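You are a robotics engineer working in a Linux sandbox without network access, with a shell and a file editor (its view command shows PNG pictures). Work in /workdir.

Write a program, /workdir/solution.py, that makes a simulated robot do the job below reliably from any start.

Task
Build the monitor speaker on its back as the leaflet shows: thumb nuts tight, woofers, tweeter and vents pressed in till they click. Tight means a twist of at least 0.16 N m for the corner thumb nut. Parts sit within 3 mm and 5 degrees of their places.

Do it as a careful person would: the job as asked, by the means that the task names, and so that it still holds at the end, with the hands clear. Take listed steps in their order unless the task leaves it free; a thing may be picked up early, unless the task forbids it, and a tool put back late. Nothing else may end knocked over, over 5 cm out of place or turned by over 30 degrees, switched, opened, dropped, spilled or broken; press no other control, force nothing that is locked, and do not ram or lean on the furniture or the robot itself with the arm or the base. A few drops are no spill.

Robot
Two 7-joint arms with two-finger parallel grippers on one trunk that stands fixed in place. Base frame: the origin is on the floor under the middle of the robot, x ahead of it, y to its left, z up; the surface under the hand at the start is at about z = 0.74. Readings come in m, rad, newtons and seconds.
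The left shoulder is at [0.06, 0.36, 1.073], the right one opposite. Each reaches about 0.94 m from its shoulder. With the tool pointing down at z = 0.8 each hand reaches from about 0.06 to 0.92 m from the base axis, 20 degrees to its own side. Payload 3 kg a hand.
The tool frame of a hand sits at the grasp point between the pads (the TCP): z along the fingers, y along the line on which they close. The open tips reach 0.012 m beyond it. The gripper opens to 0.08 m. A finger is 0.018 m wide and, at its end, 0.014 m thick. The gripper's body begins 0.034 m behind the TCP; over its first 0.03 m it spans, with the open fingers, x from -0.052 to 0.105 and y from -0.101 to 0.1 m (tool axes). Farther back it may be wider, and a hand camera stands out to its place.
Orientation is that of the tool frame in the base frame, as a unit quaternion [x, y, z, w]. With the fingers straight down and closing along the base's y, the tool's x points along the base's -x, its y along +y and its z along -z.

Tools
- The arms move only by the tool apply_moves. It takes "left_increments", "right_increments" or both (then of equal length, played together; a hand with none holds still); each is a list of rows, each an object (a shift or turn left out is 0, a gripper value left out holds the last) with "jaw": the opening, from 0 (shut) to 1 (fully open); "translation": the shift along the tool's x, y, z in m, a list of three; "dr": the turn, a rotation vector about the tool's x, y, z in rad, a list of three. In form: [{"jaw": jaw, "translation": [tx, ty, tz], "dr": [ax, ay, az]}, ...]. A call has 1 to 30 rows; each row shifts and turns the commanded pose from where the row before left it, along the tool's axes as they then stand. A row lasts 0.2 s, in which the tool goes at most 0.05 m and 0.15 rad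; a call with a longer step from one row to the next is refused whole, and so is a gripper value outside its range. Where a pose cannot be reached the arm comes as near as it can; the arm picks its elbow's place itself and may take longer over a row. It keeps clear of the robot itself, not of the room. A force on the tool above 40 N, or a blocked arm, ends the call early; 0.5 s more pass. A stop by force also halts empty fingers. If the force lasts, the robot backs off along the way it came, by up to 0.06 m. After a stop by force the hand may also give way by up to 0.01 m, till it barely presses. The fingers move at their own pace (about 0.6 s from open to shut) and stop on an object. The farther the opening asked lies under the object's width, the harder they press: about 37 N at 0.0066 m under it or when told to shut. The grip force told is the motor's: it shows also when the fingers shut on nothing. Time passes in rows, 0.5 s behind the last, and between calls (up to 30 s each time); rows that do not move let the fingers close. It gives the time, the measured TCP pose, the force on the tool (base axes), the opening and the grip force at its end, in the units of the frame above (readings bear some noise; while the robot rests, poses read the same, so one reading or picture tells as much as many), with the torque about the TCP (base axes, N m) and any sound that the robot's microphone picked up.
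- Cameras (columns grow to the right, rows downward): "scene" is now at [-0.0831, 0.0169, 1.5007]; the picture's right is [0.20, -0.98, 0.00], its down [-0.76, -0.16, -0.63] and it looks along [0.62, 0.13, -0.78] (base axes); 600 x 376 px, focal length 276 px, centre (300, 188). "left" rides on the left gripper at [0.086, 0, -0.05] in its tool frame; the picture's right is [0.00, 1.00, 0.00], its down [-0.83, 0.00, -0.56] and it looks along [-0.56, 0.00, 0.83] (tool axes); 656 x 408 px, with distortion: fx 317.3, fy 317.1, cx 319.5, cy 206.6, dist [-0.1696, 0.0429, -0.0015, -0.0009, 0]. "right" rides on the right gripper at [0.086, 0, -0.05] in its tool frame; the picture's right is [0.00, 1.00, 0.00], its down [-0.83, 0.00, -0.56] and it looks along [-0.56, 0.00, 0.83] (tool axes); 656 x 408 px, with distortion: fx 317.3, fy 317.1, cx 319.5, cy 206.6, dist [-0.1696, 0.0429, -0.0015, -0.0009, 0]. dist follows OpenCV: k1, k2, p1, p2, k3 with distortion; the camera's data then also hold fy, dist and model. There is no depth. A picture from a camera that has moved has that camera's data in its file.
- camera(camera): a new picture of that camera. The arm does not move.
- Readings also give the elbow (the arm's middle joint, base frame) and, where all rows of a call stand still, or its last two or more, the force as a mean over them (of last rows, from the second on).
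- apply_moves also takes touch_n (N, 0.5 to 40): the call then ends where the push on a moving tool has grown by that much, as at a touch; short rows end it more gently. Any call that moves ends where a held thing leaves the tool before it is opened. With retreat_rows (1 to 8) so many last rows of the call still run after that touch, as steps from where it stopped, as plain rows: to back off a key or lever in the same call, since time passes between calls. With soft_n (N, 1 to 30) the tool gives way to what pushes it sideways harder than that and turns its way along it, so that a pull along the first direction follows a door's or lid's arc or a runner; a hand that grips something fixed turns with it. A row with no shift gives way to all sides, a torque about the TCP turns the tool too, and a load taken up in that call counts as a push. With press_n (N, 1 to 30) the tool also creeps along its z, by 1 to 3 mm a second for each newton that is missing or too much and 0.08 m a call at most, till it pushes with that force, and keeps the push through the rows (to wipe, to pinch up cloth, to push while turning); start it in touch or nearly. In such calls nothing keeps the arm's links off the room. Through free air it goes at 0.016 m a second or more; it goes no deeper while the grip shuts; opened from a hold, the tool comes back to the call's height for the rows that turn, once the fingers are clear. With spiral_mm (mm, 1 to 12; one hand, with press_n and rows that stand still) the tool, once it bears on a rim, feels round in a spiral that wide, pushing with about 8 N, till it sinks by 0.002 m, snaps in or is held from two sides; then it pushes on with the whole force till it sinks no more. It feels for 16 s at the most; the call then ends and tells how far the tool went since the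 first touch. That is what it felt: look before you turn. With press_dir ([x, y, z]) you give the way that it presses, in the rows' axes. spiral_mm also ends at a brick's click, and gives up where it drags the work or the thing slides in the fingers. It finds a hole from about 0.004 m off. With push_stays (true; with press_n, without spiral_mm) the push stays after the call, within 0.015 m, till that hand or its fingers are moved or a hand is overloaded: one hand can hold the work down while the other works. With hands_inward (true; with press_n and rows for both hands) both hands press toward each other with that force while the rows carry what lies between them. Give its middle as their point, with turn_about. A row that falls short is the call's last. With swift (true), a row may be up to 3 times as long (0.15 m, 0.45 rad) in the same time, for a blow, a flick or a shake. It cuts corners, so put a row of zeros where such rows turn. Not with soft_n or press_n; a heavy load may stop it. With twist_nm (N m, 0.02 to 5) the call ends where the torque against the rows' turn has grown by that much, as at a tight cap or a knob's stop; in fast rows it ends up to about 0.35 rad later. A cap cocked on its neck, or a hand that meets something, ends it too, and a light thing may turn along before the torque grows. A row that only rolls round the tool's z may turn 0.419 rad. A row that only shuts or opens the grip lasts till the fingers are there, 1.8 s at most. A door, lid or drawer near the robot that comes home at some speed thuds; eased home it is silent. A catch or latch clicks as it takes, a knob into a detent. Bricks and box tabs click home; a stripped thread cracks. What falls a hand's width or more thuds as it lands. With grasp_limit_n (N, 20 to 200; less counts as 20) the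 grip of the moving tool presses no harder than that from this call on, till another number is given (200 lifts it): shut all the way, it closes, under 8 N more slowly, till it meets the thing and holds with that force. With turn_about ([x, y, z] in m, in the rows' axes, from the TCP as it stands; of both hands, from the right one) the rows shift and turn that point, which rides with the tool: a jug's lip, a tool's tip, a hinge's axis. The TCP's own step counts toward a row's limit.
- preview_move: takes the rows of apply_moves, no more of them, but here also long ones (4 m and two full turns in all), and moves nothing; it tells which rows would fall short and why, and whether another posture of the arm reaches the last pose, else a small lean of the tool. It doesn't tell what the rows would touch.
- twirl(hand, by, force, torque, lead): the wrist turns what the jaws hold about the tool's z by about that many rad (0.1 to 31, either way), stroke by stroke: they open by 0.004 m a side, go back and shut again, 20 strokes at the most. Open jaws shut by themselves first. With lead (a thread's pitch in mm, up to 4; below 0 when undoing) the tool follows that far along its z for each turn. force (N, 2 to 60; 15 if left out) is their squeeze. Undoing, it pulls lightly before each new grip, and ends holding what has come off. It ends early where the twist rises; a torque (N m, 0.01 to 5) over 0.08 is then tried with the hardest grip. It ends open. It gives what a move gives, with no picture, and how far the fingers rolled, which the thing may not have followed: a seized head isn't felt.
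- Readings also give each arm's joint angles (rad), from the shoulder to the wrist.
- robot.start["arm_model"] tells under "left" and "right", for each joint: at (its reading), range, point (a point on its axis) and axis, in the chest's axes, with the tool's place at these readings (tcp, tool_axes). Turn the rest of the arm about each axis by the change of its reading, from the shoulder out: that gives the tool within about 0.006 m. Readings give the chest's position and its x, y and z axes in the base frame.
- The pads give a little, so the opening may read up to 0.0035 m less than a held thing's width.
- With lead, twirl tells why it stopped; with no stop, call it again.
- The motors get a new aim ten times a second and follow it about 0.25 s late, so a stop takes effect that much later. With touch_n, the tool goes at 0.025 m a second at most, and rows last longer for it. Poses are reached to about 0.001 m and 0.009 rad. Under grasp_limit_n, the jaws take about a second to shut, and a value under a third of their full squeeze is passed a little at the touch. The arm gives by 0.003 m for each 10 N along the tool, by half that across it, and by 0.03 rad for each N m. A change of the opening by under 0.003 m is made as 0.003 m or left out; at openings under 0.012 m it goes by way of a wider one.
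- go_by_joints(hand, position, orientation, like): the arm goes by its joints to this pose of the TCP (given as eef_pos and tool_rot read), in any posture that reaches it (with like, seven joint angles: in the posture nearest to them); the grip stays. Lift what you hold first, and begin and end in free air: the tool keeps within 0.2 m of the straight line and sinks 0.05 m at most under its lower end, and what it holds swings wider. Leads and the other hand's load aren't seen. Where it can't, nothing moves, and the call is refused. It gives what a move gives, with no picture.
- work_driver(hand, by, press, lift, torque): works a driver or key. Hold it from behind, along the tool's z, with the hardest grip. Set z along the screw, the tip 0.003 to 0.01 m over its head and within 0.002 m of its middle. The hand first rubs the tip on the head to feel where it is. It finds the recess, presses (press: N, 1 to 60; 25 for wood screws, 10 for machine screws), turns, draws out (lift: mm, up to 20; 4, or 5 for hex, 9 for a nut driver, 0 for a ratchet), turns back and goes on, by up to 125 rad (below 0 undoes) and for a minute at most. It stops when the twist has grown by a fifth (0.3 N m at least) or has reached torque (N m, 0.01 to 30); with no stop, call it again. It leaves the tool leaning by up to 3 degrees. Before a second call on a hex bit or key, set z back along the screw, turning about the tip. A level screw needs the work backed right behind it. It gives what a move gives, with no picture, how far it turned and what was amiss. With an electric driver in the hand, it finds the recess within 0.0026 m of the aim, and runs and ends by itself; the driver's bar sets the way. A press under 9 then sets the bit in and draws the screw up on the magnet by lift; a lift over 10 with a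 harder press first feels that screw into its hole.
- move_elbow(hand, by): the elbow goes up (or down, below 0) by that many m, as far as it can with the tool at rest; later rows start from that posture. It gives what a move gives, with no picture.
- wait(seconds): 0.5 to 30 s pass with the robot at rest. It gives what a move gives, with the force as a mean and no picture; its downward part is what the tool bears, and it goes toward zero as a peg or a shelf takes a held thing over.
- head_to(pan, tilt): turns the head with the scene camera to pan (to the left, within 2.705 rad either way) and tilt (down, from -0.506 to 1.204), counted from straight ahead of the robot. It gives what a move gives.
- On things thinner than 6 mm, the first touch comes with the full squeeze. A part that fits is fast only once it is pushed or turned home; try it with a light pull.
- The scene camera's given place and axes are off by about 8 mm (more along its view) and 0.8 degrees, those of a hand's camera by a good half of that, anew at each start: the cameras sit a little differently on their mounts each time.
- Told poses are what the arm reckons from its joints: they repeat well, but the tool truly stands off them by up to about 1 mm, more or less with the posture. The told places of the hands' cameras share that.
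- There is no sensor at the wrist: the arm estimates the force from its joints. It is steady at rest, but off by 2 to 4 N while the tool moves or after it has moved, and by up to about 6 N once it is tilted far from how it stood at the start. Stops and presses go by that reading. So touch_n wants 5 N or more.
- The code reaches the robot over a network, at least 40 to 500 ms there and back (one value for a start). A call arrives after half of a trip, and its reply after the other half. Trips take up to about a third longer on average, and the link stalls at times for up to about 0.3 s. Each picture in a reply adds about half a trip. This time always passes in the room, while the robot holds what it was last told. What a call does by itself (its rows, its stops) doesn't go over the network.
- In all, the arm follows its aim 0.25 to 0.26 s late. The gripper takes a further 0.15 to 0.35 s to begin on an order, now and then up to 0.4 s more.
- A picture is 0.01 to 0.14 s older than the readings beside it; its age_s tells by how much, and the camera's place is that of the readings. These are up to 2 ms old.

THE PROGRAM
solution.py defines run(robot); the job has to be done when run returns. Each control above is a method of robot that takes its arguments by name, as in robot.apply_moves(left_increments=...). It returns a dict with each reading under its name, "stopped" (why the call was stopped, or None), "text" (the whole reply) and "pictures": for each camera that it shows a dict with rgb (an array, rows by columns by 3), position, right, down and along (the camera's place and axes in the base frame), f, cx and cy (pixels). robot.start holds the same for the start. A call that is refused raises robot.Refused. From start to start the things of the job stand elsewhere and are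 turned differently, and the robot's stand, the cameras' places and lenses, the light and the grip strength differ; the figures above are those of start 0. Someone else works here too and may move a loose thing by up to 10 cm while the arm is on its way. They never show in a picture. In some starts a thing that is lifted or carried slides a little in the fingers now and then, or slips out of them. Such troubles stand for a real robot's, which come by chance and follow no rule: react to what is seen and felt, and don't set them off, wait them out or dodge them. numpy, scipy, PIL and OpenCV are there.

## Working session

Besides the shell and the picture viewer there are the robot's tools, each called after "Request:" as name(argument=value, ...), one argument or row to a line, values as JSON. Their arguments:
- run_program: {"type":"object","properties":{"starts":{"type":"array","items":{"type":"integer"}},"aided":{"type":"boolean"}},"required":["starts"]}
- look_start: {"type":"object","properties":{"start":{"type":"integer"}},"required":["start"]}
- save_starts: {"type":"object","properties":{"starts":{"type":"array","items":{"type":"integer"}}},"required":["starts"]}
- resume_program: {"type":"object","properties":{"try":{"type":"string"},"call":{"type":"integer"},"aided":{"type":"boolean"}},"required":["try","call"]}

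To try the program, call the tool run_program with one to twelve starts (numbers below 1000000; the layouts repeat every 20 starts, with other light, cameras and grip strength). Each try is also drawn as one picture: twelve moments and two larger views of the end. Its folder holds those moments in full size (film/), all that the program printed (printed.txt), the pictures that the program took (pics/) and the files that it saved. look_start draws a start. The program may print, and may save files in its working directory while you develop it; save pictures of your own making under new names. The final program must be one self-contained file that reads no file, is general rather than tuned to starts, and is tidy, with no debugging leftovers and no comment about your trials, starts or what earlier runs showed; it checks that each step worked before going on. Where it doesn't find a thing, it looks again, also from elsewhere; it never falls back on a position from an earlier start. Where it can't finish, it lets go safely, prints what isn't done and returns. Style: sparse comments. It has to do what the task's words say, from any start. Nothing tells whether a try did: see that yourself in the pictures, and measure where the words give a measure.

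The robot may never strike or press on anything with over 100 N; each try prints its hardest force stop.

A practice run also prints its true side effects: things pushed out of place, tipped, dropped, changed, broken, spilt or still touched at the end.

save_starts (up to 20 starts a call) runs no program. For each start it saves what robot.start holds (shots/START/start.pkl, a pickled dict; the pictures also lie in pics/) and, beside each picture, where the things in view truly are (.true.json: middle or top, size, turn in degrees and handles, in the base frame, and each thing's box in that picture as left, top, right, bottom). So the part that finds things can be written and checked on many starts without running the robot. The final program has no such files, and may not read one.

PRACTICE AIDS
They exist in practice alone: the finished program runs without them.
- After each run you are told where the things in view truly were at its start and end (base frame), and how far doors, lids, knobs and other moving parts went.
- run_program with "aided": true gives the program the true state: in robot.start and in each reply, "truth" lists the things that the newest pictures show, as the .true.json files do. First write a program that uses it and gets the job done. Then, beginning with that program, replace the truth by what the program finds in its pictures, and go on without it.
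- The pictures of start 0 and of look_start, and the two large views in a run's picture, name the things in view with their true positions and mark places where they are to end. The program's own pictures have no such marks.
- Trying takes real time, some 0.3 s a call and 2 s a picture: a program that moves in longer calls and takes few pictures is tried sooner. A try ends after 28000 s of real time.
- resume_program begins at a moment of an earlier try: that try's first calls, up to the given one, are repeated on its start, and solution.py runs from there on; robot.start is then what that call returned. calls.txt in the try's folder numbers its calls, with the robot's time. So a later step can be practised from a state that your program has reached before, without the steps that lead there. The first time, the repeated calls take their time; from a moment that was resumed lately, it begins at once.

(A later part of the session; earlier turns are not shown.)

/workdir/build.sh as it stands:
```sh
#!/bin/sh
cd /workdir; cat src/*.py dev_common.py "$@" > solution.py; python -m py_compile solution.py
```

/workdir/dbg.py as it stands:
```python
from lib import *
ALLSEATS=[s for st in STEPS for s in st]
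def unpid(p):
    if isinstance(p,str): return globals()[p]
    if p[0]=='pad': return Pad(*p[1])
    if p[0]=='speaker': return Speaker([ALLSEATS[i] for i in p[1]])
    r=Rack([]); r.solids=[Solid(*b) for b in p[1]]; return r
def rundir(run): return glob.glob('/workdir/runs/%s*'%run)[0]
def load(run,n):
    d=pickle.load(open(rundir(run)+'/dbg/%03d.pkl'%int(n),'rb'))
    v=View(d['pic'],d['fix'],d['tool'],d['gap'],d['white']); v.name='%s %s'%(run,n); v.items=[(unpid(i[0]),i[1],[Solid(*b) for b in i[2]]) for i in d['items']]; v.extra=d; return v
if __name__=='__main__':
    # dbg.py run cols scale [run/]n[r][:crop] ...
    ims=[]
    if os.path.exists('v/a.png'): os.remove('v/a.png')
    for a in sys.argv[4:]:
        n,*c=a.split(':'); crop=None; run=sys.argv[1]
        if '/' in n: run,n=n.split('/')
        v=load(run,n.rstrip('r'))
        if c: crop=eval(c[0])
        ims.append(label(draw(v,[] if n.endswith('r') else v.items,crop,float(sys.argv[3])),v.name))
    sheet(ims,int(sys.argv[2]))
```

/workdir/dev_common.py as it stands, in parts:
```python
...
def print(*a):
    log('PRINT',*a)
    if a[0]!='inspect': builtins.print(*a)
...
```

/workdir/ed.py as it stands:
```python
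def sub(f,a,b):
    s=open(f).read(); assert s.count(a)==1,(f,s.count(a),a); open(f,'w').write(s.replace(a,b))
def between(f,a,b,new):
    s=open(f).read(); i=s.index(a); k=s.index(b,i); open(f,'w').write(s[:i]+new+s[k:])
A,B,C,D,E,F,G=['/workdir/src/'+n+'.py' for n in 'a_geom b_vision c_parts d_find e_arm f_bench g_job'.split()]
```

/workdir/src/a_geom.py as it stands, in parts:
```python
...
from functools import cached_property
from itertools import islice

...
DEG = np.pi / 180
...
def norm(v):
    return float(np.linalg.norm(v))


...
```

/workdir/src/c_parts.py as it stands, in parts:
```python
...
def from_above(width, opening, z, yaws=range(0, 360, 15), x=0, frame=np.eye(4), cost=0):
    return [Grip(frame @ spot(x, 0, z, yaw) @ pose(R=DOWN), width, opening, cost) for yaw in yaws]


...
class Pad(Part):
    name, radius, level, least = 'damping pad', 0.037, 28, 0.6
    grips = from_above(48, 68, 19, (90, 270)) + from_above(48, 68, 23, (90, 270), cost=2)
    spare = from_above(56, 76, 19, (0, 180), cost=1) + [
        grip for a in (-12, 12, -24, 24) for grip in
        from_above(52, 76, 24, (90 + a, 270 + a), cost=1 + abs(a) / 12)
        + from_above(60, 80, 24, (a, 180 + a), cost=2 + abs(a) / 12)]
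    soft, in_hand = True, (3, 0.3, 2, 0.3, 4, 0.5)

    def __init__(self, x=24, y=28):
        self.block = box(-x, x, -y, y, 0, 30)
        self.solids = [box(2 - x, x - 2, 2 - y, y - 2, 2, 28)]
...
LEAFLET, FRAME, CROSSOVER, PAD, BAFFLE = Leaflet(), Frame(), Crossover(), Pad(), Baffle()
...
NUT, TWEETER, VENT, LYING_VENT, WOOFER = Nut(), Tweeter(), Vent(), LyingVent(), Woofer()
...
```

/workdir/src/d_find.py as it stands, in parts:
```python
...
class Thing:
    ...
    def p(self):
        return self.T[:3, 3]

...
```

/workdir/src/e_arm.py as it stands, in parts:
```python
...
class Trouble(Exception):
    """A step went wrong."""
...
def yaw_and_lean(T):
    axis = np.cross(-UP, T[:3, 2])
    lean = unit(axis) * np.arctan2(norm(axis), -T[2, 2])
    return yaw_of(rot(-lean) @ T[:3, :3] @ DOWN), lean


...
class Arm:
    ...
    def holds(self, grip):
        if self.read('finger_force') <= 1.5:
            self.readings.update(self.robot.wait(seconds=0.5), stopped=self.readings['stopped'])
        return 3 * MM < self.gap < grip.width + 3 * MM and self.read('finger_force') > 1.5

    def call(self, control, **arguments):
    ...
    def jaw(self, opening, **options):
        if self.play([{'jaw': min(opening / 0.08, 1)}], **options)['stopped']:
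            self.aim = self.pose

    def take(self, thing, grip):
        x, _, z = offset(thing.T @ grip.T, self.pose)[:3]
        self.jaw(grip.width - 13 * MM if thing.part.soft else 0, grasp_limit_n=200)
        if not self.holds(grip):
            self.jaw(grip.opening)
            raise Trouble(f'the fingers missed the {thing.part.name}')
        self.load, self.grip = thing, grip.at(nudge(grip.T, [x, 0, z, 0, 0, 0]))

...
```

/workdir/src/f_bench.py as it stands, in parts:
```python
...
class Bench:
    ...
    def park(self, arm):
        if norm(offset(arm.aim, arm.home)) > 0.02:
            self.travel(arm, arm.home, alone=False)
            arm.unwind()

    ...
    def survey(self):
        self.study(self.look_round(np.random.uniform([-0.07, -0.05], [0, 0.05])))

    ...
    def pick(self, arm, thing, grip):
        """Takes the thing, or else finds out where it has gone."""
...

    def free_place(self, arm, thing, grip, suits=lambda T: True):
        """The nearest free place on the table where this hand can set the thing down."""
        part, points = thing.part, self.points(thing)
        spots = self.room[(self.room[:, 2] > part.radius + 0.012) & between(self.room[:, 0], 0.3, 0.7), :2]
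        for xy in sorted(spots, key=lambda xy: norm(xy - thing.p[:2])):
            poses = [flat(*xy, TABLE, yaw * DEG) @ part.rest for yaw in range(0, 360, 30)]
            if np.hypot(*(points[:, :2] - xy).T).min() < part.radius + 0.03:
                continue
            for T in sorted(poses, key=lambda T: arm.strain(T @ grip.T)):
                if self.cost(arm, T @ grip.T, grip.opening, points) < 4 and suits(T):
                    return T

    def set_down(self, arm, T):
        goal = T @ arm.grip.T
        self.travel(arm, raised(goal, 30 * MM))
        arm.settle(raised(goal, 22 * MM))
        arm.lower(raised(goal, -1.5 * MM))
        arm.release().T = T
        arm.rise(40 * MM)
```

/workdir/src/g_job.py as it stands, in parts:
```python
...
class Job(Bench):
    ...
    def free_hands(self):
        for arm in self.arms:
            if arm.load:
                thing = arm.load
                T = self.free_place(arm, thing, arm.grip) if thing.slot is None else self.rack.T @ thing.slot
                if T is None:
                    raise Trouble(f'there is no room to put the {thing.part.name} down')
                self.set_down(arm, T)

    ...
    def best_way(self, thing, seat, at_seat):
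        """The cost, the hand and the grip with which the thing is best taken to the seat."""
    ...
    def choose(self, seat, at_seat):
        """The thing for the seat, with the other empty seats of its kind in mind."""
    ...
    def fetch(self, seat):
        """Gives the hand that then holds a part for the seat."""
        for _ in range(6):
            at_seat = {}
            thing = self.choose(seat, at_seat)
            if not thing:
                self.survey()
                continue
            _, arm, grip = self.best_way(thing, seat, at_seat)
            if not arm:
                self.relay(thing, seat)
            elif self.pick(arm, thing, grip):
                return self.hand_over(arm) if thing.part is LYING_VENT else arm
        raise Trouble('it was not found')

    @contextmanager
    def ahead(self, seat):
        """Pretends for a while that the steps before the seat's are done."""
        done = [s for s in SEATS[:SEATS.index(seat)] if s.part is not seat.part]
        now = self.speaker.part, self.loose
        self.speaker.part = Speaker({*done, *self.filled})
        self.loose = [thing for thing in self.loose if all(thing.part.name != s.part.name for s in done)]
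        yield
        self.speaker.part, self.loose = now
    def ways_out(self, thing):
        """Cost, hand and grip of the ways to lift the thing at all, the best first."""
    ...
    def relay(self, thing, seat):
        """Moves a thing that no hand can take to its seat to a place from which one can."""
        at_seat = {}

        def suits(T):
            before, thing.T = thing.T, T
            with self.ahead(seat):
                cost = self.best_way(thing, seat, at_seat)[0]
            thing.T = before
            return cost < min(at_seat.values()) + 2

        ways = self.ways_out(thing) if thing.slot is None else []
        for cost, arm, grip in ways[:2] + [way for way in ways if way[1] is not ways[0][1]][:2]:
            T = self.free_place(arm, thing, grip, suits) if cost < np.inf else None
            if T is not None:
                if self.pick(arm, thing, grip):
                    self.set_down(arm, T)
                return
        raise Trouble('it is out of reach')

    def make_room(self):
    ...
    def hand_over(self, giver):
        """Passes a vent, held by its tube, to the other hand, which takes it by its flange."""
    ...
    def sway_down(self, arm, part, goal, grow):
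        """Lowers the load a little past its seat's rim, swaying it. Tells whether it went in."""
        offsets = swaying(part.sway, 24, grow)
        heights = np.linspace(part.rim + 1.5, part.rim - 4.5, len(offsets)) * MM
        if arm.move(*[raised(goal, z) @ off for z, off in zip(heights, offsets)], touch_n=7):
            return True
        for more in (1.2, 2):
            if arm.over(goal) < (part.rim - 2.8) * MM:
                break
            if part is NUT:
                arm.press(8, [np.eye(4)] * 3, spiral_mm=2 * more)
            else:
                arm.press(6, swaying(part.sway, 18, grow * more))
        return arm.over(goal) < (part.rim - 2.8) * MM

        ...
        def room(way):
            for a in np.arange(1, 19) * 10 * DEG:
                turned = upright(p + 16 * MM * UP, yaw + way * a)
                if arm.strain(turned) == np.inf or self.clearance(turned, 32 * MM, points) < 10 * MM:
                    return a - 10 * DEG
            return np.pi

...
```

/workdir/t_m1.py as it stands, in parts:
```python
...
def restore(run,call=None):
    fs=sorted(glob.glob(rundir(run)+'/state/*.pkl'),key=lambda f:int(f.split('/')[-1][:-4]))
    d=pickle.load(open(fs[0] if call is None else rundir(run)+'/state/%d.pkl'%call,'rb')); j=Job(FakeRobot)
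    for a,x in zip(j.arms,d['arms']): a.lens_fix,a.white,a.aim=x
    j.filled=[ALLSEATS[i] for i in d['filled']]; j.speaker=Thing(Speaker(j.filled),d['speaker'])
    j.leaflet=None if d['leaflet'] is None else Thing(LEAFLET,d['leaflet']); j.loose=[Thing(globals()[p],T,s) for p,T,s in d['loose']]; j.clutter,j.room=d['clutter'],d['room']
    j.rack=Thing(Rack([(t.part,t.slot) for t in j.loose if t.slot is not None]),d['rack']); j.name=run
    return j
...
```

```bash
cd /workdir; cat > /tmp/e5.py <<'EOF'
from ed import *
sub(C,"    spare = from_above(56, 76, 19, (0, 180), cost=1) + [","    spare = from_above(56, 76, 19, (0, 180), cost=0.5) + from_above(56, 76, 23, (0, 180), cost=1) + [")
sub(E,'''        if not self.holds(grip):
            self.jaw(grip.opening)''','''        if thing.part.soft:
            self.call('wait', seconds=2)
        if not self.holds(grip):
            self.jaw(grip.opening)''')
sub(G,'''        for arm in self.arms:
            self.park(arm)


def run''','''        for arm in self.arms:
            with suppress(Trouble):
                self.park(arm)


def run''')
EOF
python /tmp/e5.py; PADS=1 python t_j3.py 020_start101 020_start102 020_start105 020_start108 024_start113; ./build.sh
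```

```text
020_start101 boaL1.0 FAIL(damping pad) padL2.9h0 1s
     damping pad at [0.41 0.47] seat [0.62 0.05]: {('l', 0): 2.9, ('l', 1): 2.9, ('l', 2): 4.9, ('l', 3): 4.9, ('r', 0): 3.1, ('r', 1): 3.1, ('r', 2): 5.1, ('r', 3): 5.1}
020_start102 boaL0.0 RELAY(damping pad left cl22.6 w60 lean27 [0.6  0.21]->[0.62 0.3 ]) RELAY(damping pad right cl23.7 w56 lean0 [0.34 0.28]->[ 0.54 -0.24]) 2s
020_start105 boaL0.3 padL3.2h0 RELAY(damping pad left cl11.3 w52 lean15 [0.8  0.34]->[0.52 0.46]) 1s
020_start108 boaL1.8 RELAY(damping pad left cl17.4 w48 lean15 [0.36 0.43]->[0.66 0.42]) padL5.3h0 1s
024_start113 boaL0.2 padL3.1h0 RELAY(damping pad left cl14.5 w56 lean27 [0.69 0.25]->[ 0.48 -0.08]) 1s
```

```bash
cd /workdir; cat > /tmp/e6.py <<'EOF'
from ed import *
between(G,"        def suits(T):","        raise Trouble('it is out of reach')",'''        def suits(T):
            before, thing.T = thing.T, T
            with self.ahead(seat):
                cost = self.best_way(thing, seat, at_seat)[0]
            thing.T = before
            return cost < min(at_seat.values()) + slack

        ways = [way for way in self.ways_out(thing) if way[0] < np.inf] if thing.slot is None else []
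        ways = ways[:3] + [way for way in ways[3:] if way[1] is not ways[0][1]][:2]
        for slack, (_, arm, grip) in product((2, 6), ways):
            T = self.free_place(arm, thing, grip, suits, slack + 2)
            if T is not None:
                if self.pick(arm, thing, grip):
                    self.set_down(arm, T)
                return
''')
sub(A,"import islice","import islice, product")
sub(F,"suits=lambda T: True):","suits=lambda T: True, dearest=4):")
sub(F,"grip.opening, points) < 4 and suits(T)","grip.opening, points) < dearest and suits(T)")
EOF
python /tmp/e6.py; PADS=1 python t_j3.py 020_start101 020_start102; python - <<'EOF'
from t_m1 import *
j=restore('020_start101'); t=[t for t in j.loose if t.part is PAD and t.p[1]>.4][0]
for c,a,g in j.ways_out(t)[:6]: print(c,a.side,g.width,yaw_and_lean(t.T@g.T)[0]/DEG)
print(j.room[(j.room[:,2]>.049)&between(j.room[:,0],.3,.7)])
EOF
```

```text
020_start101 boaL1.0 RELAY(damping pad left cl13.7 w52 lean0 [0.41 0.47]->[0.68 0.46]) padL2.9h0 1s
020_start102 boaL0.0 RELAY(damping pad left cl22.6 w60 lean27 [0.6  0.21]->[0.62 0.3 ]) RELAY(damping pad right cl23.7 w56 lean0 [0.34 0.28]->[ 0.54 -0.24]) 1s
3.1365184119681424 left 0.056 7.366640160271901
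3.2716891693012196 left 0.056 7.366640160271901
4.0559923129137125 left 0.052000000000000005 -58.63335983972813
4.595735914017572 left 0.06 31.36664016027189
4.9935852484776495 left 0.052000000000000005 121.36664016027191
5.008282226622175 left 0.052000000000000005 121.36664016027191
[[ 0.4  -0.5   0.05]
 [ 0.4  -0.48  0.05]
 [ 0.4  -0.44  0.05]
 [ 0.4  -0.42  0.05]
 [ 0.4  -0.4   0.05]
 [ 0.4  -0.04  0.05]
 [ 0.48 -0.22  0.06]
 [ 0.48 -0.2   0.06]
 [ 0.48 -0.18  0.05]
 [ 0.5  -0.54  0.05]
 [ 0.52 -0.52  0.05]
 [ 0.52 -0.36  0.05]
 [ 0.52 -0.34  0.06]
 [ 0.52 -0.32  0.06]
 [ 0.52 -0.3   0.05]
 [ 0.54 -0.52  0.05]
 [ 0.58 -0.06  0.05]
 [ 0.6  -0.3   0.05]
 [ 0.6  -0.06  0.06]
 [ 0.62 -0.3   0.05]
 [ 0.62 -0.08  0.05]
 [ 0.62 -0.06  0.05]
 [ 0.64 -0.3   0.05]
 [ 0.64 -0.16  0.05]
 [ 0.64 -0.14  0.05]
 [ 0.66  0.48  0.05]
 [ 0.68 -0.3   0.05]
 [ 0.68  0.44  0.05]
 [ 0.68  0.46  0.06]
 [ 0.68  0.48  0.05]]
```

```bash
cd /workdir; cat > /tmp/e7.py <<'EOF'
from ed import *
sub(F,'''        for xy in sorted(spots, key=lambda xy: norm(xy - thing.p[:2])):''','''        spots = list(spots) + ([] if thing is arm.load else [thing.p[:2]])
        for xy in sorted(spots, key=lambda xy: norm(xy - thing.p[:2])):''')
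sub(F,"min() < part.radius + 0.03:","min() < part.radius + (0.012 if part.radius > 0.035 else 0.03):")
EOF
python /tmp/e7.py;  (python t_j3.py $(head -9 /tmp/rl) > /tmp/o1 &  python t_j3.py $(tail -n +10 /tmp/rl) > /tmp/o2; wait); cat /tmp/o1 /tmp/o2 | sed 's/damping //g; s/020_start//; s/024_start//' | cut -c1-420
```

```text
100 boaL0.0 padL2.9h0 padL7.6h15 boaL3.8h0w30 boaL3.6h0w30 boaL0.8h0w0 boaL0.8h0w0 bafL0.4 nutR1.3 nutL1.0 nutR1.0 nutL1.4 tweL0.3 venR5.6 RELAY(bass vent right cl14.8 w16 lean15 [ 0.6  -0.03]->[ 0.6  -0.05]) wooR0.8 wooL1.1 10s
101 boaL1.0 RELAY(pad left cl15.2 w56 lean0 [0.41 0.47]->[0.41 0.47]) padL2.9h0 boaL3.7h0w40 boaL2.2h0w30 boaL0.7h0w-0 boaL0.7h0w-0 bafL0.4 nutL1.2 nutL1.1 nutR1.0 nutL1.1 tweR0.8 venR4.1 MISSING wooR0.6 wooL0.3 9s
102 boaL0.0 RELAY(pad left cl22.6 w60 lean27 [0.6  0.21]->[0.62 0.3 ]) RELAY(pad right cl23.7 w56 lean0 [0.34 0.28]->[0.32 0.2 ]) boaL3.7h0w30 boaL2.2h0w-40 boaL0.9h0w0 boaL0.8h0w0 bafL0.7 nutR1.2 nutR1.0 nutL1.4 nutR1.0 tweR0.5 venR1.3 RELAY(bass vent right cl22.1 w44 lean0 [ 0.39 -0.14]->[ 0.37 -0.14]) wooL3.4 wooR2.4 10s
104 boaL0.6 RELAY(pad left cl14.4 w56 lean0 [0.69 0.25]->[0.68 0.16]) padR3.0h0 boaL4.0h0w-0 boaL2.4h0w-0 boaL6.7h36w40 boaL0.6h0w30 bafR0.4 nutR1.6 nutL2.6 nutR1.0 nutR1.0 tweL0.3 venL5.6 RELAY(bass vent right cl14.5 w44 lean0 [ 0.51 -0.1 ]->[ 0.52 -0.12]) wooR1.0 wooR0.4 9s
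105 boaL0.3 padL3.2h0 RELAY(pad left cl11.3 w52 lean15 [0.8  0.34]->[0.52 0.46]) boaL3.8h0w40 boaL2.3h0w40 boaL0.8h0w0 boaL0.7h0w-10 bafL0.4 RELAY(thumb nut right cl10.2 w22 lean15 [0.77 0.02]->[ 0.68 -0.1 ]) nutL1.0 nutR2.1 nutL1.9 tweL2.6 venR1.2 venR2.7 wooR1.4 RELAY(woofer right cl45.0 w58 lean27 [ 0.88 -0.09]->[ 0.58 -0.2 ]) 9s
106 boaR0.0 padL3.4h0 padL5.8h0 boaL3.7h0w30 boaL2.2h0w30 boaL0.8h0w0 boaL0.7h0w0 bafL0.5 nutR1.0 nutR1.0 nutL1.7 nutR1.4 tweR0.6 venR1.5 venR1.9 wooR0.7 wooL2.2 11s
107 boaR0.3 padR6.9h0 RELAY(pad left cl21.6 w56 lean0 [0.52 0.26]->[0.46 0.2 ]) boaL4.5h0w10 boaL3.9h0w-0 boaR1.7h0w0 boaL0.8h0w-10 bafR0.5 nutR2.5 nutR1.0 nutR2.9 nutR1.2 tweR0.2 venR3.4 venR1.8 wooR0.4 wooR0.3 10s
108 boaL1.8 RELAY(pad left cl17.4 w48 lean15 [0.36 0.43]->[0.3  0.36]) padL5.3h0 boaL4.1h0w0 boaL2.5h0w0 boaL2.5h0w30 boaL0.5h0w20 bafL0.3 nutL1.1 nutL1.0 nutR1.0 nutR1.2 tweR0.2 venR1.1 venR1.0 wooR1.1 wooR0.3 9s
109 boaR0.2 padL3.2h0 padL3.5h0 boaL3.8h0w30 boaL2.5h0w30 boaL0.9h0w0 boaL0.9h0w0 bafL0.5 RELAY(thumb nut right cl9.9 w22 lean15 [ 0.67 -0.09]->[ 0.64 -0.12]) nutR1.0 nutL1.0 nutL1.3 tweR1.1 venR1.2 venL1.5 wooR0.1 wooL3.2 11s
110 boaL0.4 padL2.6h0 padL3.6h0 boaL4.1h0w-10 boaL2.6h0w-10 boaL0.8h0w30 boaL0.6h0w20 bafL0.2 nutL1.6 nutL1.1 nutR1.0 nutR1.3 tweL0.0 venR1.5 venR2.2 wooL2.3 wooR0.8 8s
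111 boaR2.0 padL3.5h0 padR3.1h0 boaL4.0h0w0 boaL3.7h0w0 boaL4.1h0w40 boaL0.6h0w-40 bafL0.3 nutL1.8 nutL1.3 nutR1.0 nutR1.0 tweL0.0 venL1.8 venR1.0 wooR1.1 wooR0.6 10s
112 boaL0.1 padR4.6h0 RELAY(pad left cl28.8 w56 lean0 [0.45 0.36]->[0.44 0.24]) boaL3.7h0w30 boaL2.2h0w30 boaL1.1h0w0 boaL0.8h0w0 bafR0.5 nutR1.4 nutR1.0 nutL2.9 nutR1.1 tweR0.0 venL5.4 MISSING wooR0.1 wooR0.6 9s
113 boaL0.2 padL3.1h0 RELAY(pad left cl14.5 w56 lean27 [0.69 0.25]->[ 0.5  -0.08]) RELAY(early thumb nut left cl12.6 w22 lean15 [ 0.57 -0.05]->[ 0.54 -0.1 ]) RELAY(early bass vent left cl10.9 w44 lean0 [0.67 0.06]->[ 0.46 -0.06]) boaL3.7h0w30 boaL2.3h0w30 boaL0.8h0w0 boaL0.8h0w0 bafL0.5 nutR1.3 nutR1.0 nutL1.0 nutL1.1 tweR0.1 venR2.6 venL1.5 wooR0.1 wooR1.0 14s
114 boaR1.7 padL2.8h0 padL3.8h0 boaL3.9h0w-0 boaL3.7h0w-0 boaL2.6h0w50 boaL0.7h0w-20 bafL0.4 nutL1.0 nutL1.3 nutR1.0 nutL1.5 tweR0.5 venR1.3 venR1.2 wooL0.2 wooR0.5 9s
116 boaR0.2 padL3.6h0 padR2.7h0 boaL4.0h0w0 boaL3.8h0w0 boaL0.7h0w20 boaL0.6h0w60 bafR0.4 nutR1.4 nutL1.4 nutR1.1 nutR4.7 tweL0.0 venR1.3 venR2.4 wooR0.3 wooR0.9 12s
117 boaL1.3 RELAY(pad left cl15.1 w56 lean0 [0.5  0.43]->[0.42 0.44]) padL3.7h0 boaL3.9h0w30 boaL2.4h0w30 boaL0.9h0w0 boaL0.9h0w0 bafL0.4 nutR4.1 nutL1.0 nutR1.0 nutL1.4 tweL1.7 venR4.7 venR1.2 wooR0.5 wooR1.8 8s
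118 boaL0.4 padL3.0h0 padL6.8h15 RELAY(early thumb nut left cl12.6 w22 lean15 [0.6  0.04]->[0.64 0.  ]) RELAY(early bass vent left cl6.5 w44 lean0 [0.54 0.04]->[ 0.46 -0.03]) RELAY(early woofer left cl20.6 w58 lean0 [0.7  0.25]->[0.48 0.42]) boaL3.9h0w40 boaL2.4h0w30 boaL0.9h0w0 boaL0.8h0w0 bafL0.5 nutR2.4 nutL1.3 nutR1.6 nutL1.0 tweR0.7 venR3.0 MISSING wooL0.1 wooL0.2 14s
119 boaL0.8 padL3.1h0 padL2.8h0 boaL3.8h0w30 boaL2.6h0w30 boaL0.9h0w0 boaL0.8h0w0 bafL0.4 nutR1.3 nutR1.0 nutL1.4 nutR3.8 tweR4.8 venR1.4 RELAY(bass vent right cl19.5 w16 lean15 [ 0.77 -0.06]->[ 0.69 -0.12]) wooL0.1 wooL0.1 11s
```

```bash
cd /workdir; cat > /tmp/e8.py <<'EOF'
from ed import *
sub(C,"    grips = from_above(48, 68, 19, (90, 270)) + from_above(48, 68, 23, (90, 270), cost=2)\n","    grips = (from_above(48, 68, 19, (90, 270)) + from_above(48, 68, 23, (90, 270), cost=2)\n             + from_above(56, 76, 23, (0, 180), cost=7))\n")
between(G,"        for _ in range(6):\n            at_seat = {}","    @contextmanager",'''        for tries in range(6):
            at_seat = {}
            thing = self.choose(seat, at_seat)
            if not thing:
                self.survey()
                continue
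            _, arm, grip = self.best_way(thing, seat, at_seat)
            if (not arm or grip.cost > 5 and tries < 2) and self.relay(thing, seat):
                continue
            if not arm:
                self.survey()
            elif self.pick(arm, thing, grip):
                return self.hand_over(arm) if thing.part is LYING_VENT else arm
        raise Trouble('it was not found within reach')

''')
sub(G,'''                return
        raise Trouble('it is out of reach')
''','''                return True
        return False
''')
sub(G,'"""Moves a thing that no hand can take to its seat to a place from which one can."""','"""Moves a thing to a place from which a hand can take it to its seat. Tells whether there is one."""')
EOF
python /tmp/e8.py; ./build.sh
```

```text
(no output)
```

Request:
run_program(
  starts=[120,121,122,123,124,125,126,127,128,129],
)

```text
start 120: the program ran to its end; ended at 1650 s after 704 calls; force stops 0; side effects: none; picture: runs/027_start120/film.png
truly, at the start (base frame, m): speaker frame middle [0.597, 0.145, 0.792], turned -88.0 degrees; crossover board middle [0.411, -0.139, 0.75], turned -90.0 degrees; damping pad middle [0.418, 0.45, 0.755], turned -132.0 degrees; damping pad middle [0.455, 0.349, 0.755], turned -44.0 degrees; long side board middle [0.612, 0.385, 0.783], turned -90.0 degrees; long side board middle [0.657, 0.385, 0.783], turned -90.0 degrees; short side board middle [0.567, 0.443, 0.783], turned -90.0 degrees; short side board middle [0.567, 0.327, 0.783], turned -90.0 degrees; front baffle middle [0.457, 0.13, 0.758], turned -90.0 degrees; corner thumb nut middle [0.552, -0.276, 0.747], turned 38.0 degrees; corner thumb nut middle [0.451, -0.292, 0.747], turned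 34.0 degrees; corner thumb nut middle [0.367, 0.045, 0.747], turned 25.0 degrees; corner thumb nut middle [0.43, -0.037, 0.747], turned -29.0 degrees; tweeter middle [0.738, 0.262, 0.752], turned 12.0 degrees; bass vent middle [0.6, -0.017, 0.751], turned -67.0 degrees; bass vent middle [0.622, -0.183, 0.751], turned 139.0 degrees
truly, at the end (base frame, m): speaker frame middle [0.597, 0.145, 0.792], turned -88.0 degrees; crossover board middle [0.598, 0.144, 0.774], turned -76.0 degrees; damping pad middle [0.418, 0.45, 0.755], turned -132.0 degrees; damping pad middle [0.455, 0.349, 0.755], turned -44.0 degrees; long side board middle [0.612, 0.385, 0.783], turned -90.0 degrees; long side board middle [0.657, 0.385, 0.783], turned -90.0 degrees; short side board middle [0.567, 0.443, 0.783], turned -90.0 degrees; short side board middle [0.567, 0.327, 0.783], turned -90.0 degrees; front baffle middle [0.457, 0.13, 0.758], turned -90.0 degrees; corner thumb nut middle [0.552, -0.276, 0.747], turned 38.0 degrees; corner thumb nut middle [0.451, -0.292, 0.747], turned 34.0 degrees; corner thumb nut middle [0.367, 0.045, 0.747], turned 25.0 degrees; corner thumb nut middle [0.43, -0.037, 0.747], turned -29.0 degrees; tweeter middle [0.738, 0.262, 0.752], turned 12.0 degrees; bass vent middle [0.6, -0.017, 0.751], turned -67.0 degrees; bass vent middle [0.622, -0.183, 0.751], turned 139.0 degrees
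crossover board: the crossover board slipped out of the fingers
crossover board: it was not found within reach
crossover board: it was not found within reach
crossover board: it was not found within reach
crossover board: it was not found within reach
crossover board: it was not found within reach
stopped: it was not found within reach
not done: a crossover board is not fitted; a damping pad is not fitted; a damping pad is not fitted; a long side board is not fitted; a long side board is not fitted; a short side board is not fitted; a short side board is not fitted; a front baffle is not fitted; a thumb nut is not fitted; a thumb nut is not fitted; a thumb nut is not fitted; a thumb nut is not fitted; a tweeter is not fitted; a bass vent is not fitted; a bass vent is not fitted; a woofer is not fitted; a woofer is not fitted

start 121: the program ran to its end; ended at 1719 s after 692 calls; force stops 0; side effects: none; picture: runs/027_start121/film.png
truly, at the start (base frame, m): speaker frame middle [0.623, 0.116, 0.792], turned -92.0 degrees; crossover board middle [0.49, -0.04, 0.75], turned -168.0 degrees; damping pad middle [0.409, 0.466, 0.755], turned -172.0 degrees; damping pad middle [0.414, 0.367, 0.755], turned -94.0 degrees; long side board middle [0.567, 0.388, 0.783], turned -66.0 degrees; long side board middle [0.609, 0.406, 0.783], turned -66.0 degrees; short side board middle [0.503, 0.423, 0.783], turned -66.0 degrees; short side board middle [0.549, 0.317, 0.783], turned -66.0 degrees; front baffle middle [0.457, 0.13, 0.758], turned -90.0 degrees; corner thumb nut middle [0.412, -0.183, 0.747], turned -137.0 degrees; corner thumb nut middle [0.45, -0.295, 0.747], turned -77.0 degrees; corner thumb nut middle [0.384, -0.118, 0.747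], turned -84.0 degrees; corner thumb nut middle [0.452, -0.113, 0.747], turned 20.0 degrees; tweeter middle [0.736, -0.18, 0.752], turned 55.0 degrees; bass vent middle [0.663, -0.229, 0.751], turned -112.0 degrees; bass vent middle [0.567, -0.236, 0.751], turned -135.0 degrees
truly, at the end (base frame, m): speaker frame middle [0.622, 0.119, 0.792], turned -94.0 degrees; long side board middle [0.574, 0.123, 0.789], turned -94.0 degrees; short side board middle [0.629, 0.223, 0.789], turned -4.0 degrees; short side board middle [0.616, 0.016, 0.789], turned -3.0 degrees; front baffle middle [0.623, 0.12, 0.828], turned -94.0 degrees; corner thumb nut middle [0.665, 0.013, 0.84], turned -158.0 degrees; corner thumb nut middle [0.567, 0.019, 0.84], turned -82.0 degrees; corner thumb nut middle [0.58, 0.226, 0.84], turned -48.0 degrees; corner thumb nut middle [0.678, 0.22, 0.84], turned 9.0 degrees; tweeter middle [0.623, 0.12, 0.829], turned 83.0 degrees; bass vent middle [0.659, 0.118, 0.822], turned -1.0 degrees; bass vent middle [0.587, 0.122, 0.822], turned -20.0 degrees; woofer middle [0.627, 0.182, 0.822], turned 175.0 degrees; woofer middle [0.619, 0.058, 0.822], turned -136.0 degrees; top panel middle [0.42, -0.69, 0.758], turned -90.0 degrees; panel rest middle [0.42, -0.69, 0.747], turned -90.0 degrees
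the speaker is built

start 122: the program ran to its end; ended at 1839 s after 741 calls; force stops 0; side effects: none; picture: runs/027_start122/film.png
truly, at the start (base frame, m): speaker frame middle [0.499, 0.034, 0.792], turned -87.0 degrees; crossover board middle [0.314, -0.159, 0.75], turned -129.0 degrees; damping pad middle [0.599, 0.217, 0.755], turned -27.0 degrees; damping pad middle [0.342, 0.288, 0.755], turned 168.0 degrees; long side board middle [0.467, 0.303, 0.783], turned -89.0 degrees; long side board middle [0.512, 0.304, 0.783], turned -89.0 degrees; short side board middle [0.42, 0.36, 0.783], turned -89.0 degrees; short side board middle [0.423, 0.244, 0.783], turned -89.0 degrees; front baffle middle [0.344, 0.029, 0.758], turned -94.0 degrees; corner thumb nut middle [0.631, -0.189, 0.747], turned -1.0 degrees; corner thumb nut middle [0.358, -0.286, 0.747], turned -24.0 degrees; corner thumb nut middle [0.659, -0.239, 0.747], turned 93.0 degrees; corner thumb nut middle [0.54, -0.383, 0.747], turned -94.0 degrees; tweeter middle [0.482, -0.166, 0.752], turned -150.0 degrees; bass vent middle [0.412, -0.149, 0.751], turned 145.0 degrees; bass vent middle [0.481, -0.367, 0.751], turned -114.0 degrees
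truly, at the end (base frame, m): speaker frame middle [0.497, 0.035, 0.792], turned -88.0 degrees; long side board middle [0.449, 0.034, 0.789], turned -89.0 degrees; short side board middle [0.501, -0.068, 0.789], turned -178.0 degrees; front baffle middle [0.498, 0.036, 0.828], turned -88.0 degrees; corner thumb nut middle [0.451, -0.07, 0.84], turned 5.0 degrees; corner thumb nut middle [0.549, -0.067, 0.84], turned 64.0 degrees; corner thumb nut middle [0.446, 0.138, 0.84], turned -40.0 degrees; tweeter middle [0.498, 0.036, 0.829], turned -165.0 degrees; bass vent middle [0.462, 0.035, 0.822], turned 169.0 degrees; bass vent middle [0.534, 0.037, 0.822], turned 6.0 degrees; woofer middle [0.496, 0.098, 0.822], turned 172.0 degrees; woofer middle [0.5, -0.026, 0.822], turned 53.0 degrees; white piano key middle [0.373, -0.615, 0.752], turned -88.0 degrees; black piano key middle [0.393, -0.563, 0.752], turned -90.0 degrees; black piano key middle [0.393, -0.511, 0.752], turned -91.0 degrees; green knob middle [0.347, -0.455, 0.748], turned 90.0 degrees
front baffle: the front baffle slipped out of the fingers
the speaker is built

start 123: the program ran to its end; ended at 489 s after 284 calls; force stops 0; side effects: none; picture: runs/027_start123/film.png
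truly, at the start (base frame, m): speaker frame middle [0.634, -0.001, 0.792], turned -4.0 degrees; crossover board middle [0.412, -0.199, 0.75], turned 103.0 degrees; damping pad middle [0.454, 0.179, 0.755], turned -23.0 degrees; damping pad middle [0.62, 0.136, 0.755], turned 25.0 degrees; long side board middle [0.638, 0.3, 0.783], turned -83.0 degrees; long side board middle [0.683, 0.306, 0.783], turned -83.0 degrees; short side board middle [0.586, 0.352, 0.783], turned -83.0 degrees; short side board middle [0.601, 0.237, 0.783], turned -83.0 degrees; front baffle middle [0.434, -0.014, 0.758], turned -89.0 degrees; corner thumb nut middle [0.431, -0.29, 0.747], turned 92.0 degrees; corner thumb nut middle [0.333, -0.009, 0.747], turned -166.0 degrees; corner thumb nut middle [0.65, -0.342, 0.747], turned -86.0 degrees; corner thumb nut middle [0.333, -0.22, 0.747], turned -8.0 degrees; tweeter middle [0.348, -0.296, 0.752], turned -135.0 degrees; bass vent middle [0.322, -0.114, 0.751], turned 168.0 degrees; bass vent middle [0.707, -0.165, 0.751], turned 179.0 degrees
truly, at the end (base frame, m): speaker frame middle [0.634, -0.001, 0.792], turned -4.0 degrees; crossover board middle [0.634, 0.0, 0.764], turned 176.0 degrees; damping pad middle [0.696, -0.004, 0.769], turned -4.0 degrees; damping pad middle [0.571, 0.004, 0.769], turned 176.0 degrees; long side board middle [0.638, 0.048, 0.789], turned -4.0 degrees; long side board middle [0.63, -0.049, 0.789], turned -3.0 degrees; short side board middle [0.586, 0.352, 0.783], turned -83.0 degrees; short side board middle [0.737, -0.007, 0.789], turned -94.0 degrees; front baffle middle [0.434, -0.014, 0.758], turned -89.0 degrees; corner thumb nut middle [0.431, -0.29, 0.747], turned 92.0 degrees; corner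 thumb nut middle [0.333, -0.009, 0.747], turned -166.0 degrees; corner thumb nut middle [0.65, -0.342, 0.747], turned -86.0 degrees; corner thumb nut middle [0.333, -0.22, 0.747], turned -8.0 degrees; tweeter middle [0.348, -0.296, 0.752], turned -135.0 degrees; bass vent middle [0.322, -0.114, 0.751], turned 168.0 degrees; bass vent middle [0.707, -0.165, 0.751], turned 179.0 degrees
damping pad: the damping pad slipped out of the fingers
damping pad: the damping pad slipped out of the fingers
damping pad: it does not sit right
short side board: it does not sit right

            ~~~~~~~~~~~~~~~~~~~~~~~~~~~~~~~~~~~~~~~~~~~~~~~~~~~~~~~~~~~~~~~~^^^^^^^^^^^^
  File "solution.py", line 1926, in find
    QUIET[0]=1; r=_find(s,part,count); QUIET[0]=0
                  ~~~~~^^^^^^^^^^^^^^
  File "solution.py", line 912, in find
    for score, T in self.matches(part, count + (2 if part.radius > 0.1 else 6)):
                    ~~~~~~~~~~~~^^^^^^^^^^^^^^^^^^^^^^^^^^^^^^^^^^^^^^^^^^^^^^^
  File "solution.py", line 891, in matches
    seen, tints = self.tints(part.level)
                             ^^^^^^^^^^
AttributeError: 'Board' object has no attribute 'level'

start 124: the program ran to its end; ended at 1588 s after 725 calls; force stops 0; side effects: none; picture: runs/027_start124/film.png
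truly, at the start (base frame, m): speaker frame middle [0.628, 0.034, 0.792], turned 173.0 degrees; crossover board middle [0.444, -0.211, 0.75], turned -2.0 degrees; damping pad middle [0.698, 0.254, 0.755], turned -166.0 degrees; damping pad middle [0.386, 0.202, 0.755], turned -65.0 degrees; long side board middle [0.565, 0.299, 0.783], turned -94.0 degrees; long side board middle [0.61, 0.297, 0.783], turned -94.0 degrees; short side board middle [0.524, 0.36, 0.783], turned -94.0 degrees; short side board middle [0.516, 0.244, 0.783], turned -94.0 degrees; front baffle middle [0.393, 0.009, 0.758], turned -84.0 degrees; corner thumb nut middle [0.642, -0.368, 0.747], turned 44.0 degrees; corner thumb nut middle [0.732, -0.308, 0.747], turned -84.0 degrees; corner thumb nut middle [0.352, -0.346, 0.747], turned -133.0 degrees; corner thumb nut middle [0.432, -0.353, 0.747], turned 158.0 degrees; tweeter middle [0.369, -0.274, 0.752], turned -126.0 degrees; bass vent middle [0.327, -0.192, 0.751], turned -156.0 degrees; bass vent middle [0.504, -0.089, 0.751], turned -58.0 degrees
truly, at the end (base frame, m): speaker frame middle [0.628, 0.035, 0.792], turned 174.0 degrees; long side board middle [0.623, -0.014, 0.789], turned -6.0 degrees; long side board middle [0.634, 0.083, 0.789], turned -6.0 degrees; short side board middle [0.731, 0.023, 0.789], turned -96.0 degrees; short side board middle [0.525, 0.046, 0.789], turned -96.0 degrees; front baffle middle [0.629, 0.035, 0.828], turned -6.0 degrees; corner thumb nut middle [0.53, 0.095, 0.84], turned 57.0 degrees; corner thumb nut middle [0.726, -0.026, 0.84], turned -100.0 degrees; corner thumb nut middle [0.737, 0.072, 0.84], turned -59.0 degrees; corner thumb nut middle [0.519, -0.003, 0.84], turned 168.0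 degrees; tweeter middle [0.629, 0.035, 0.829], turned -93.0 degrees; bass vent middle [0.625, -0.001, 0.822], turned 81.0 degrees; bass vent middle [0.633, 0.071, 0.822], turned -111.0 degrees; woofer middle [0.567, 0.042, 0.822], turned -19.0 degrees; woofer middle [0.69, 0.028, 0.822], turned 100.0 degrees; white piano key middle [0.423, -0.615, 0.752], turned -88.0 degrees
damping pad: the right arm did not get where it was sent
the speaker is built

start 125: the program ran to its end; ended at 1564 s after 743 calls; force stops 0; side effects: none; picture: runs/027_start125/film.png
truly, at the start (base frame, m): speaker frame middle [0.653, 0.181, 0.792], turned -87.0 degrees; crossover board middle [0.453, 0.001, 0.75], turned 23.0 degrees; damping pad middle [0.797, 0.342, 0.755], turned -120.0 degrees; damping pad middle [0.467, 0.389, 0.755], turned -38.0 degrees; long side board middle [0.653, 0.43, 0.783], turned -81.0 degrees; long side board middle [0.697, 0.437, 0.783], turned -81.0 degrees; short side board middle [0.599, 0.48, 0.783], turned -81.0 degrees; short side board middle [0.617, 0.365, 0.783], turned -81.0 degrees; front baffle middle [0.507, 0.18, 0.758], turned -90.0 degrees; corner thumb nut middle [0.567, 0.007, 0.747], turned 179.0 degrees; corner thumb nut middle [0.769, 0.022, 0.747], turned 67.0 degrees; corner thumb nut middle [0.746, -0.049, 0.747], turned 56.0 degrees; corner thumb nut middle [0.44, -0.111, 0.747], turned 21.0 degrees; tweeter middle [0.774, 0.221, 0.752], turned 33.0 degrees; bass vent middle [0.48, -0.192, 0.751], turned -84.0 degrees; bass vent middle [0.546, -0.105, 0.751], turned 116.0 degrees
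truly, at the end (base frame, m): speaker frame middle [0.655, 0.179, 0.792], turned -88.0 degrees; long side board middle [0.607, 0.177, 0.789], turned -88.0 degrees; short side board middle [0.661, 0.076, 0.789], turned 2.0 degrees; short side board middle [0.652, 0.283, 0.789], turned 2.0 degrees; front baffle middle [0.656, 0.178, 0.828], turned -87.0 degrees; corner thumb nut middle [0.7, 0.285, 0.84], turned 142.0 degrees; corner thumb nut middle [0.602, 0.281, 0.84], turned -28.0 degrees; corner thumb nut middle [0.611, 0.073, 0.84], turned 1.0 degrees; corner thumb nut middle [0.709, 0.077, 0.84], turned 28.0 degrees; tweeter middle [0.656, 0.178, 0.829], turned 158.0 degrees; bass vent middle [0.62, 0.177, 0.822], turned -19.0 degrees; bass vent middle [0.692, 0.18, 0.822], turned 18.0 degrees; woofer middle [0.659, 0.117, 0.822], turned -5.0 degrees; woofer middle [0.653, 0.24, 0.822], turned 108.0 degrees; top panel middle [0.47, -0.64, 0.758], turned -90.0 degrees; panel rest middle [0.47, -0.64, 0.747], turned -90.0 degrees
damping pad: the damping pad slipped out of the fingers
the speaker is built

start 126: the program ran to its end; ended at 1613 s after 698 calls; force stops 0; side effects: none; picture: runs/027_start126/film.png
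truly, at the start (base frame, m): speaker frame middle [0.556, 0.059, 0.792], turned -90.0 degrees; crossover board middle [0.358, -0.164, 0.75], turned 95.0 degrees; damping pad middle [0.46, 0.377, 0.755], turned -57.0 degrees; damping pad middle [0.473, 0.27, 0.755], turned -41.0 degrees; long side board middle [0.61, 0.325, 0.783], turned -80.0 degrees; long side board middle [0.655, 0.333, 0.783], turned -80.0 degrees; short side board middle [0.555, 0.374, 0.783], turned -80.0 degrees; short side board middle [0.577, 0.26, 0.783], turned -80.0 degrees; front baffle middle [0.407, 0.08, 0.758], turned -90.0 degrees; corner thumb nut middle [0.645, -0.352, 0.747], turned 28.0 degrees; corner thumb nut middle [0.505, -0.127, 0.747], turned 14.0 degrees; corner thumb nut middle [0.588, -0.163, 0.747], turned -13.0 degrees; corner thumb nut middle [0.437, -0.368, 0.747], turned -107.0 degrees; tweeter middle [0.757, -0.129, 0.752], turned -128.0 degrees; bass vent middle [0.388, -0.075, 0.751], turned -15.0 degrees; bass vent middle [0.666, -0.188, 0.751], turned 119.0 degrees
truly, at the end (base frame, m): speaker frame middle [0.557, 0.057, 0.792], turned -91.0 degrees; long side board middle [0.508, 0.057, 0.789], turned -91.0 degrees; short side board middle [0.559, 0.16, 0.789], turned -1.0 degrees; short side board middle [0.555, -0.047, 0.789], turned -1.0 degrees; front baffle middle [0.558, 0.056, 0.828], turned -91.0 degrees; corner thumb nut middle [0.51, 0.162, 0.84], turned 41.0 degrees; corner thumb nut middle [0.608, 0.159, 0.84], turned -10.0 degrees; corner thumb nut middle [0.604, -0.048, 0.84], turned -22.0 degrees; corner thumb nut middle [0.506, -0.046, 0.84], turned -85.0 degrees; tweeter middle [0.558, 0.056, 0.829], turned -122.0 degrees;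 bass vent middle [0.594, 0.055, 0.822], turned 12.0 degrees; bass vent middle [0.522, 0.057, 0.822], turned -176.0 degrees; woofer middle [0.556, -0.006, 0.822], turned -147.0 degrees; woofer middle [0.559, 0.118, 0.822], turned 175.0 degrees; white piano key middle [0.423, -0.565, 0.752], turned -88.0 degrees; top panel middle [0.37, -0.74, 0.758], turned -90.0 degrees
the speaker is built

start 127: the program ran to its end; ended at 1744 s after 689 calls; force stops 0; side effects: none; picture: runs/027_start127/film.png
truly, at the start (base frame, m): speaker frame middle [0.677, -0.041, 0.792], turned 121.0 degrees; crossover board middle [0.459, -0.166, 0.75], turned -78.0 degrees; damping pad middle [0.384, 0.273, 0.755], turned -59.0 degrees; damping pad middle [0.522, 0.257, 0.755], turned 23.0 degrees; long side board middle [0.654, 0.221, 0.783], turned -84.0 degrees; long side board middle [0.699, 0.226, 0.783], turned -84.0 degrees; short side board middle [0.604, 0.275, 0.783], turned -84.0 degrees; short side board middle [0.615, 0.159, 0.783], turned -84.0 degrees; front baffle middle [0.462, 0.011, 0.758], turned -105.0 degrees; corner thumb nut middle [0.643, -0.224, 0.747], turned 167.0 degrees; corner thumb nut middle [0.511, -0.262, 0.747], turned 31.0 degrees; corner thumb nut middle [0.479, -0.324, 0.747], turned 6.0 degrees; corner thumb nut middle [0.685, -0.384, 0.747], turned 155.0 degrees; tweeter middle [0.585, -0.214, 0.752], turned 62.0 degrees; bass vent middle [0.517, -0.468, 0.751], turned 98.0 degrees; bass vent middle [0.392, -0.269, 0.751], turned -48.0 degrees
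truly, at the end (base frame, m): speaker frame middle [0.679, -0.038, 0.792], turned 118.0 degrees; crossover board middle [0.679, -0.038, 0.764], turned -62.0 degrees; damping pad middle [0.709, -0.092, 0.769], turned -62.0 degrees; damping pad middle [0.65, 0.016, 0.769], turned -62.0 degrees; long side board middle [0.636, -0.061, 0.789], turned -62.0 degrees; short side board middle [0.631, 0.053, 0.789], turned -152.0 degrees; short side board middle [0.729, -0.13, 0.789], turned -152.0 degrees; front baffle middle [0.68, -0.038, 0.828], turned 118.0 degrees; corner thumb nut middle [0.685, -0.153, 0.84], turned 129.0 degrees; corner thumb nut middle [0.673, 0.076, 0.84], turned 103.0 degrees; corner thumb nut middle [0.587, 0.03, 0.84], turned 51.0 degrees; corner thumb nut middle [0.772, -0.107, 0.84], turned 82.0 degrees; tweeter middle [0.68, -0.038, 0.829], turned 66.0 degrees; bass vent middle [0.648, -0.055, 0.822], turned -154.0 degrees; bass vent middle [0.712, -0.021, 0.822], turned -155.0 degrees; woofer middle [0.651, 0.017, 0.822], turned 100.0 degrees
the speaker is built

start 128: the program ran to its end; ended at 1629 s after 750 calls; force stops 0; side effects: none; picture: runs/027_start128/film.png
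truly, at the start (base frame, m): speaker frame middle [0.563, 0.127, 0.792], turned -166.0 degrees; crossover board middle [0.524, -0.066, 0.75], turned -179.0 degrees; damping pad middle [0.359, 0.433, 0.755], turned 179.0 degrees; damping pad middle [0.378, 0.328, 0.755], turned 46.0 degrees; long side board middle [0.531, 0.339, 0.783], turned -88.0 degrees; long side board middle [0.576, 0.341, 0.783], turned -88.0 degrees; short side board middle [0.484, 0.395, 0.783], turned -88.0 degrees; short side board middle [0.489, 0.279, 0.783], turned -88.0 degrees; front baffle middle [0.359, 0.12, 0.758], turned -89.0 degrees; corner thumb nut middle [0.621, -0.162, 0.747], turned 175.0 degrees; corner thumb nut middle [0.366, -0.205, 0.747], turned 90.0 degrees; corner thumb nut middle [0.295, -0.239, 0.747], turned 127.0 degrees; corner thumb nut middle [0.455, -0.067, 0.747], turned -123.0 degrees; tweeter middle [0.567, -0.288, 0.752], turned 178.0 degrees; bass vent middle [0.546, -0.154, 0.751], turned -74.0 degrees; bass vent middle [0.473, -0.334, 0.751], turned 177.0 degrees
truly, at the end (base frame, m): speaker frame middle [0.56, 0.125, 0.792], turned -164.0 degrees; long side board middle [0.573, 0.078, 0.789], turned 16.0 degrees; long side board middle [0.547, 0.172, 0.789], turned 16.0 degrees; short side board middle [0.46, 0.096, 0.789], turned -74.0 degrees; short side board middle [0.66, 0.154, 0.789], turned -74.0 degrees; front baffle middle [0.561, 0.125, 0.828], turned -164.0 degrees; corner thumb nut middle [0.474, 0.049, 0.84], turned -102.0 degrees; corner thumb nut middle [0.674, 0.107, 0.84], turned 122.0 degrees; corner thumb nut middle [0.647, 0.201, 0.84], turned 165.0 degrees; corner thumb nut middle [0.447, 0.144, 0.84], turned -122.0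 degrees; tweeter middle [0.561, 0.125, 0.829], turned -143.0 degrees; bass vent middle [0.571, 0.09, 0.822], turned -66.0 degrees; bass vent middle [0.551, 0.16, 0.822], turned -90.0 degrees; woofer middle [0.62, 0.142, 0.822], turned -64.0 degrees; woofer middle [0.501, 0.108, 0.822], turned 111.0 degrees; white piano key middle [0.373, -0.565, 0.752], turned -88.0 degrees
the speaker is built

start 129: the program ran to its end; ended at 1534 s after 724 calls; force stops 0; side effects: none; picture: runs/027_start129/film.png
truly, at the start (base frame, m): speaker frame middle [0.612, 0.069, 0.792], turned -87.0 degrees; crossover board middle [0.654, -0.215, 0.75], turned 80.0 degrees; damping pad middle [0.547, 0.435, 0.755], turned -177.0 degrees; damping pad middle [0.499, 0.353, 0.755], turned 116.0 degrees; long side board middle [0.703, 0.32, 0.783], turned -105.0 degrees; long side board middle [0.747, 0.309, 0.783], turned -105.0 degrees; short side board middle [0.674, 0.388, 0.783], turned -105.0 degrees; short side board middle [0.645, 0.276, 0.783], turned -105.0 degrees; front baffle middle [0.442, 0.112, 0.758], turned -96.0 degrees; corner thumb nut middle [0.458, -0.141, 0.747], turned -96.0 degrees; corner thumb nut middle [0.731, -0.323, 0.747], turned 116.0 degrees; corner thumb nut middle [0.375, -0.12, 0.747], turned 51.0 degrees; corner thumb nut middle [0.671, -0.091, 0.747], turned 127.0 degrees; tweeter middle [0.736, -0.089, 0.752], turned -37.0 degrees; bass vent middle [0.398, -0.192, 0.751], turned 3.0 degrees; bass vent middle [0.656, -0.318, 0.751], turned -140.0 degrees
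truly, at the end (base frame, m): speaker frame middle [0.613, 0.065, 0.792], turned -91.0 degrees; long side board middle [0.565, 0.067, 0.789], turned -90.0 degrees; short side board middle [0.615, 0.169, 0.789], turned -1.0 degrees; short side board middle [0.613, -0.038, 0.789], turned 0.0 degrees; front baffle middle [0.613, 0.065, 0.828], turned -90.0 degrees; corner thumb nut middle [0.565, 0.17, 0.84], turned -55.0 degrees; corner thumb nut middle [0.661, -0.039, 0.84], turned 131.0 degrees; corner thumb nut middle [0.663, 0.169, 0.84], turned 102.0 degrees; corner thumb nut middle [0.563, -0.038, 0.84], turned 74.0 degrees; tweeter middle [0.613, 0.065, 0.829], turned 39.0 degrees; bass vent middle [0.577, 0.065, 0.822], turned -2.0 degrees; bass vent middle [0.649, 0.065, 0.822], turned 2.0 degrees; woofer middle [0.613, 0.003, 0.822], turned -171.0 degrees; woofer middle [0.614, 0.127, 0.822], turned 60.0 degrees; top panel middle [0.42, -0.74, 0.758], turned -90.0 degrees; white piano key middle [0.473, -0.565, 0.752], turned -88.0 degrees
the speaker is built
```

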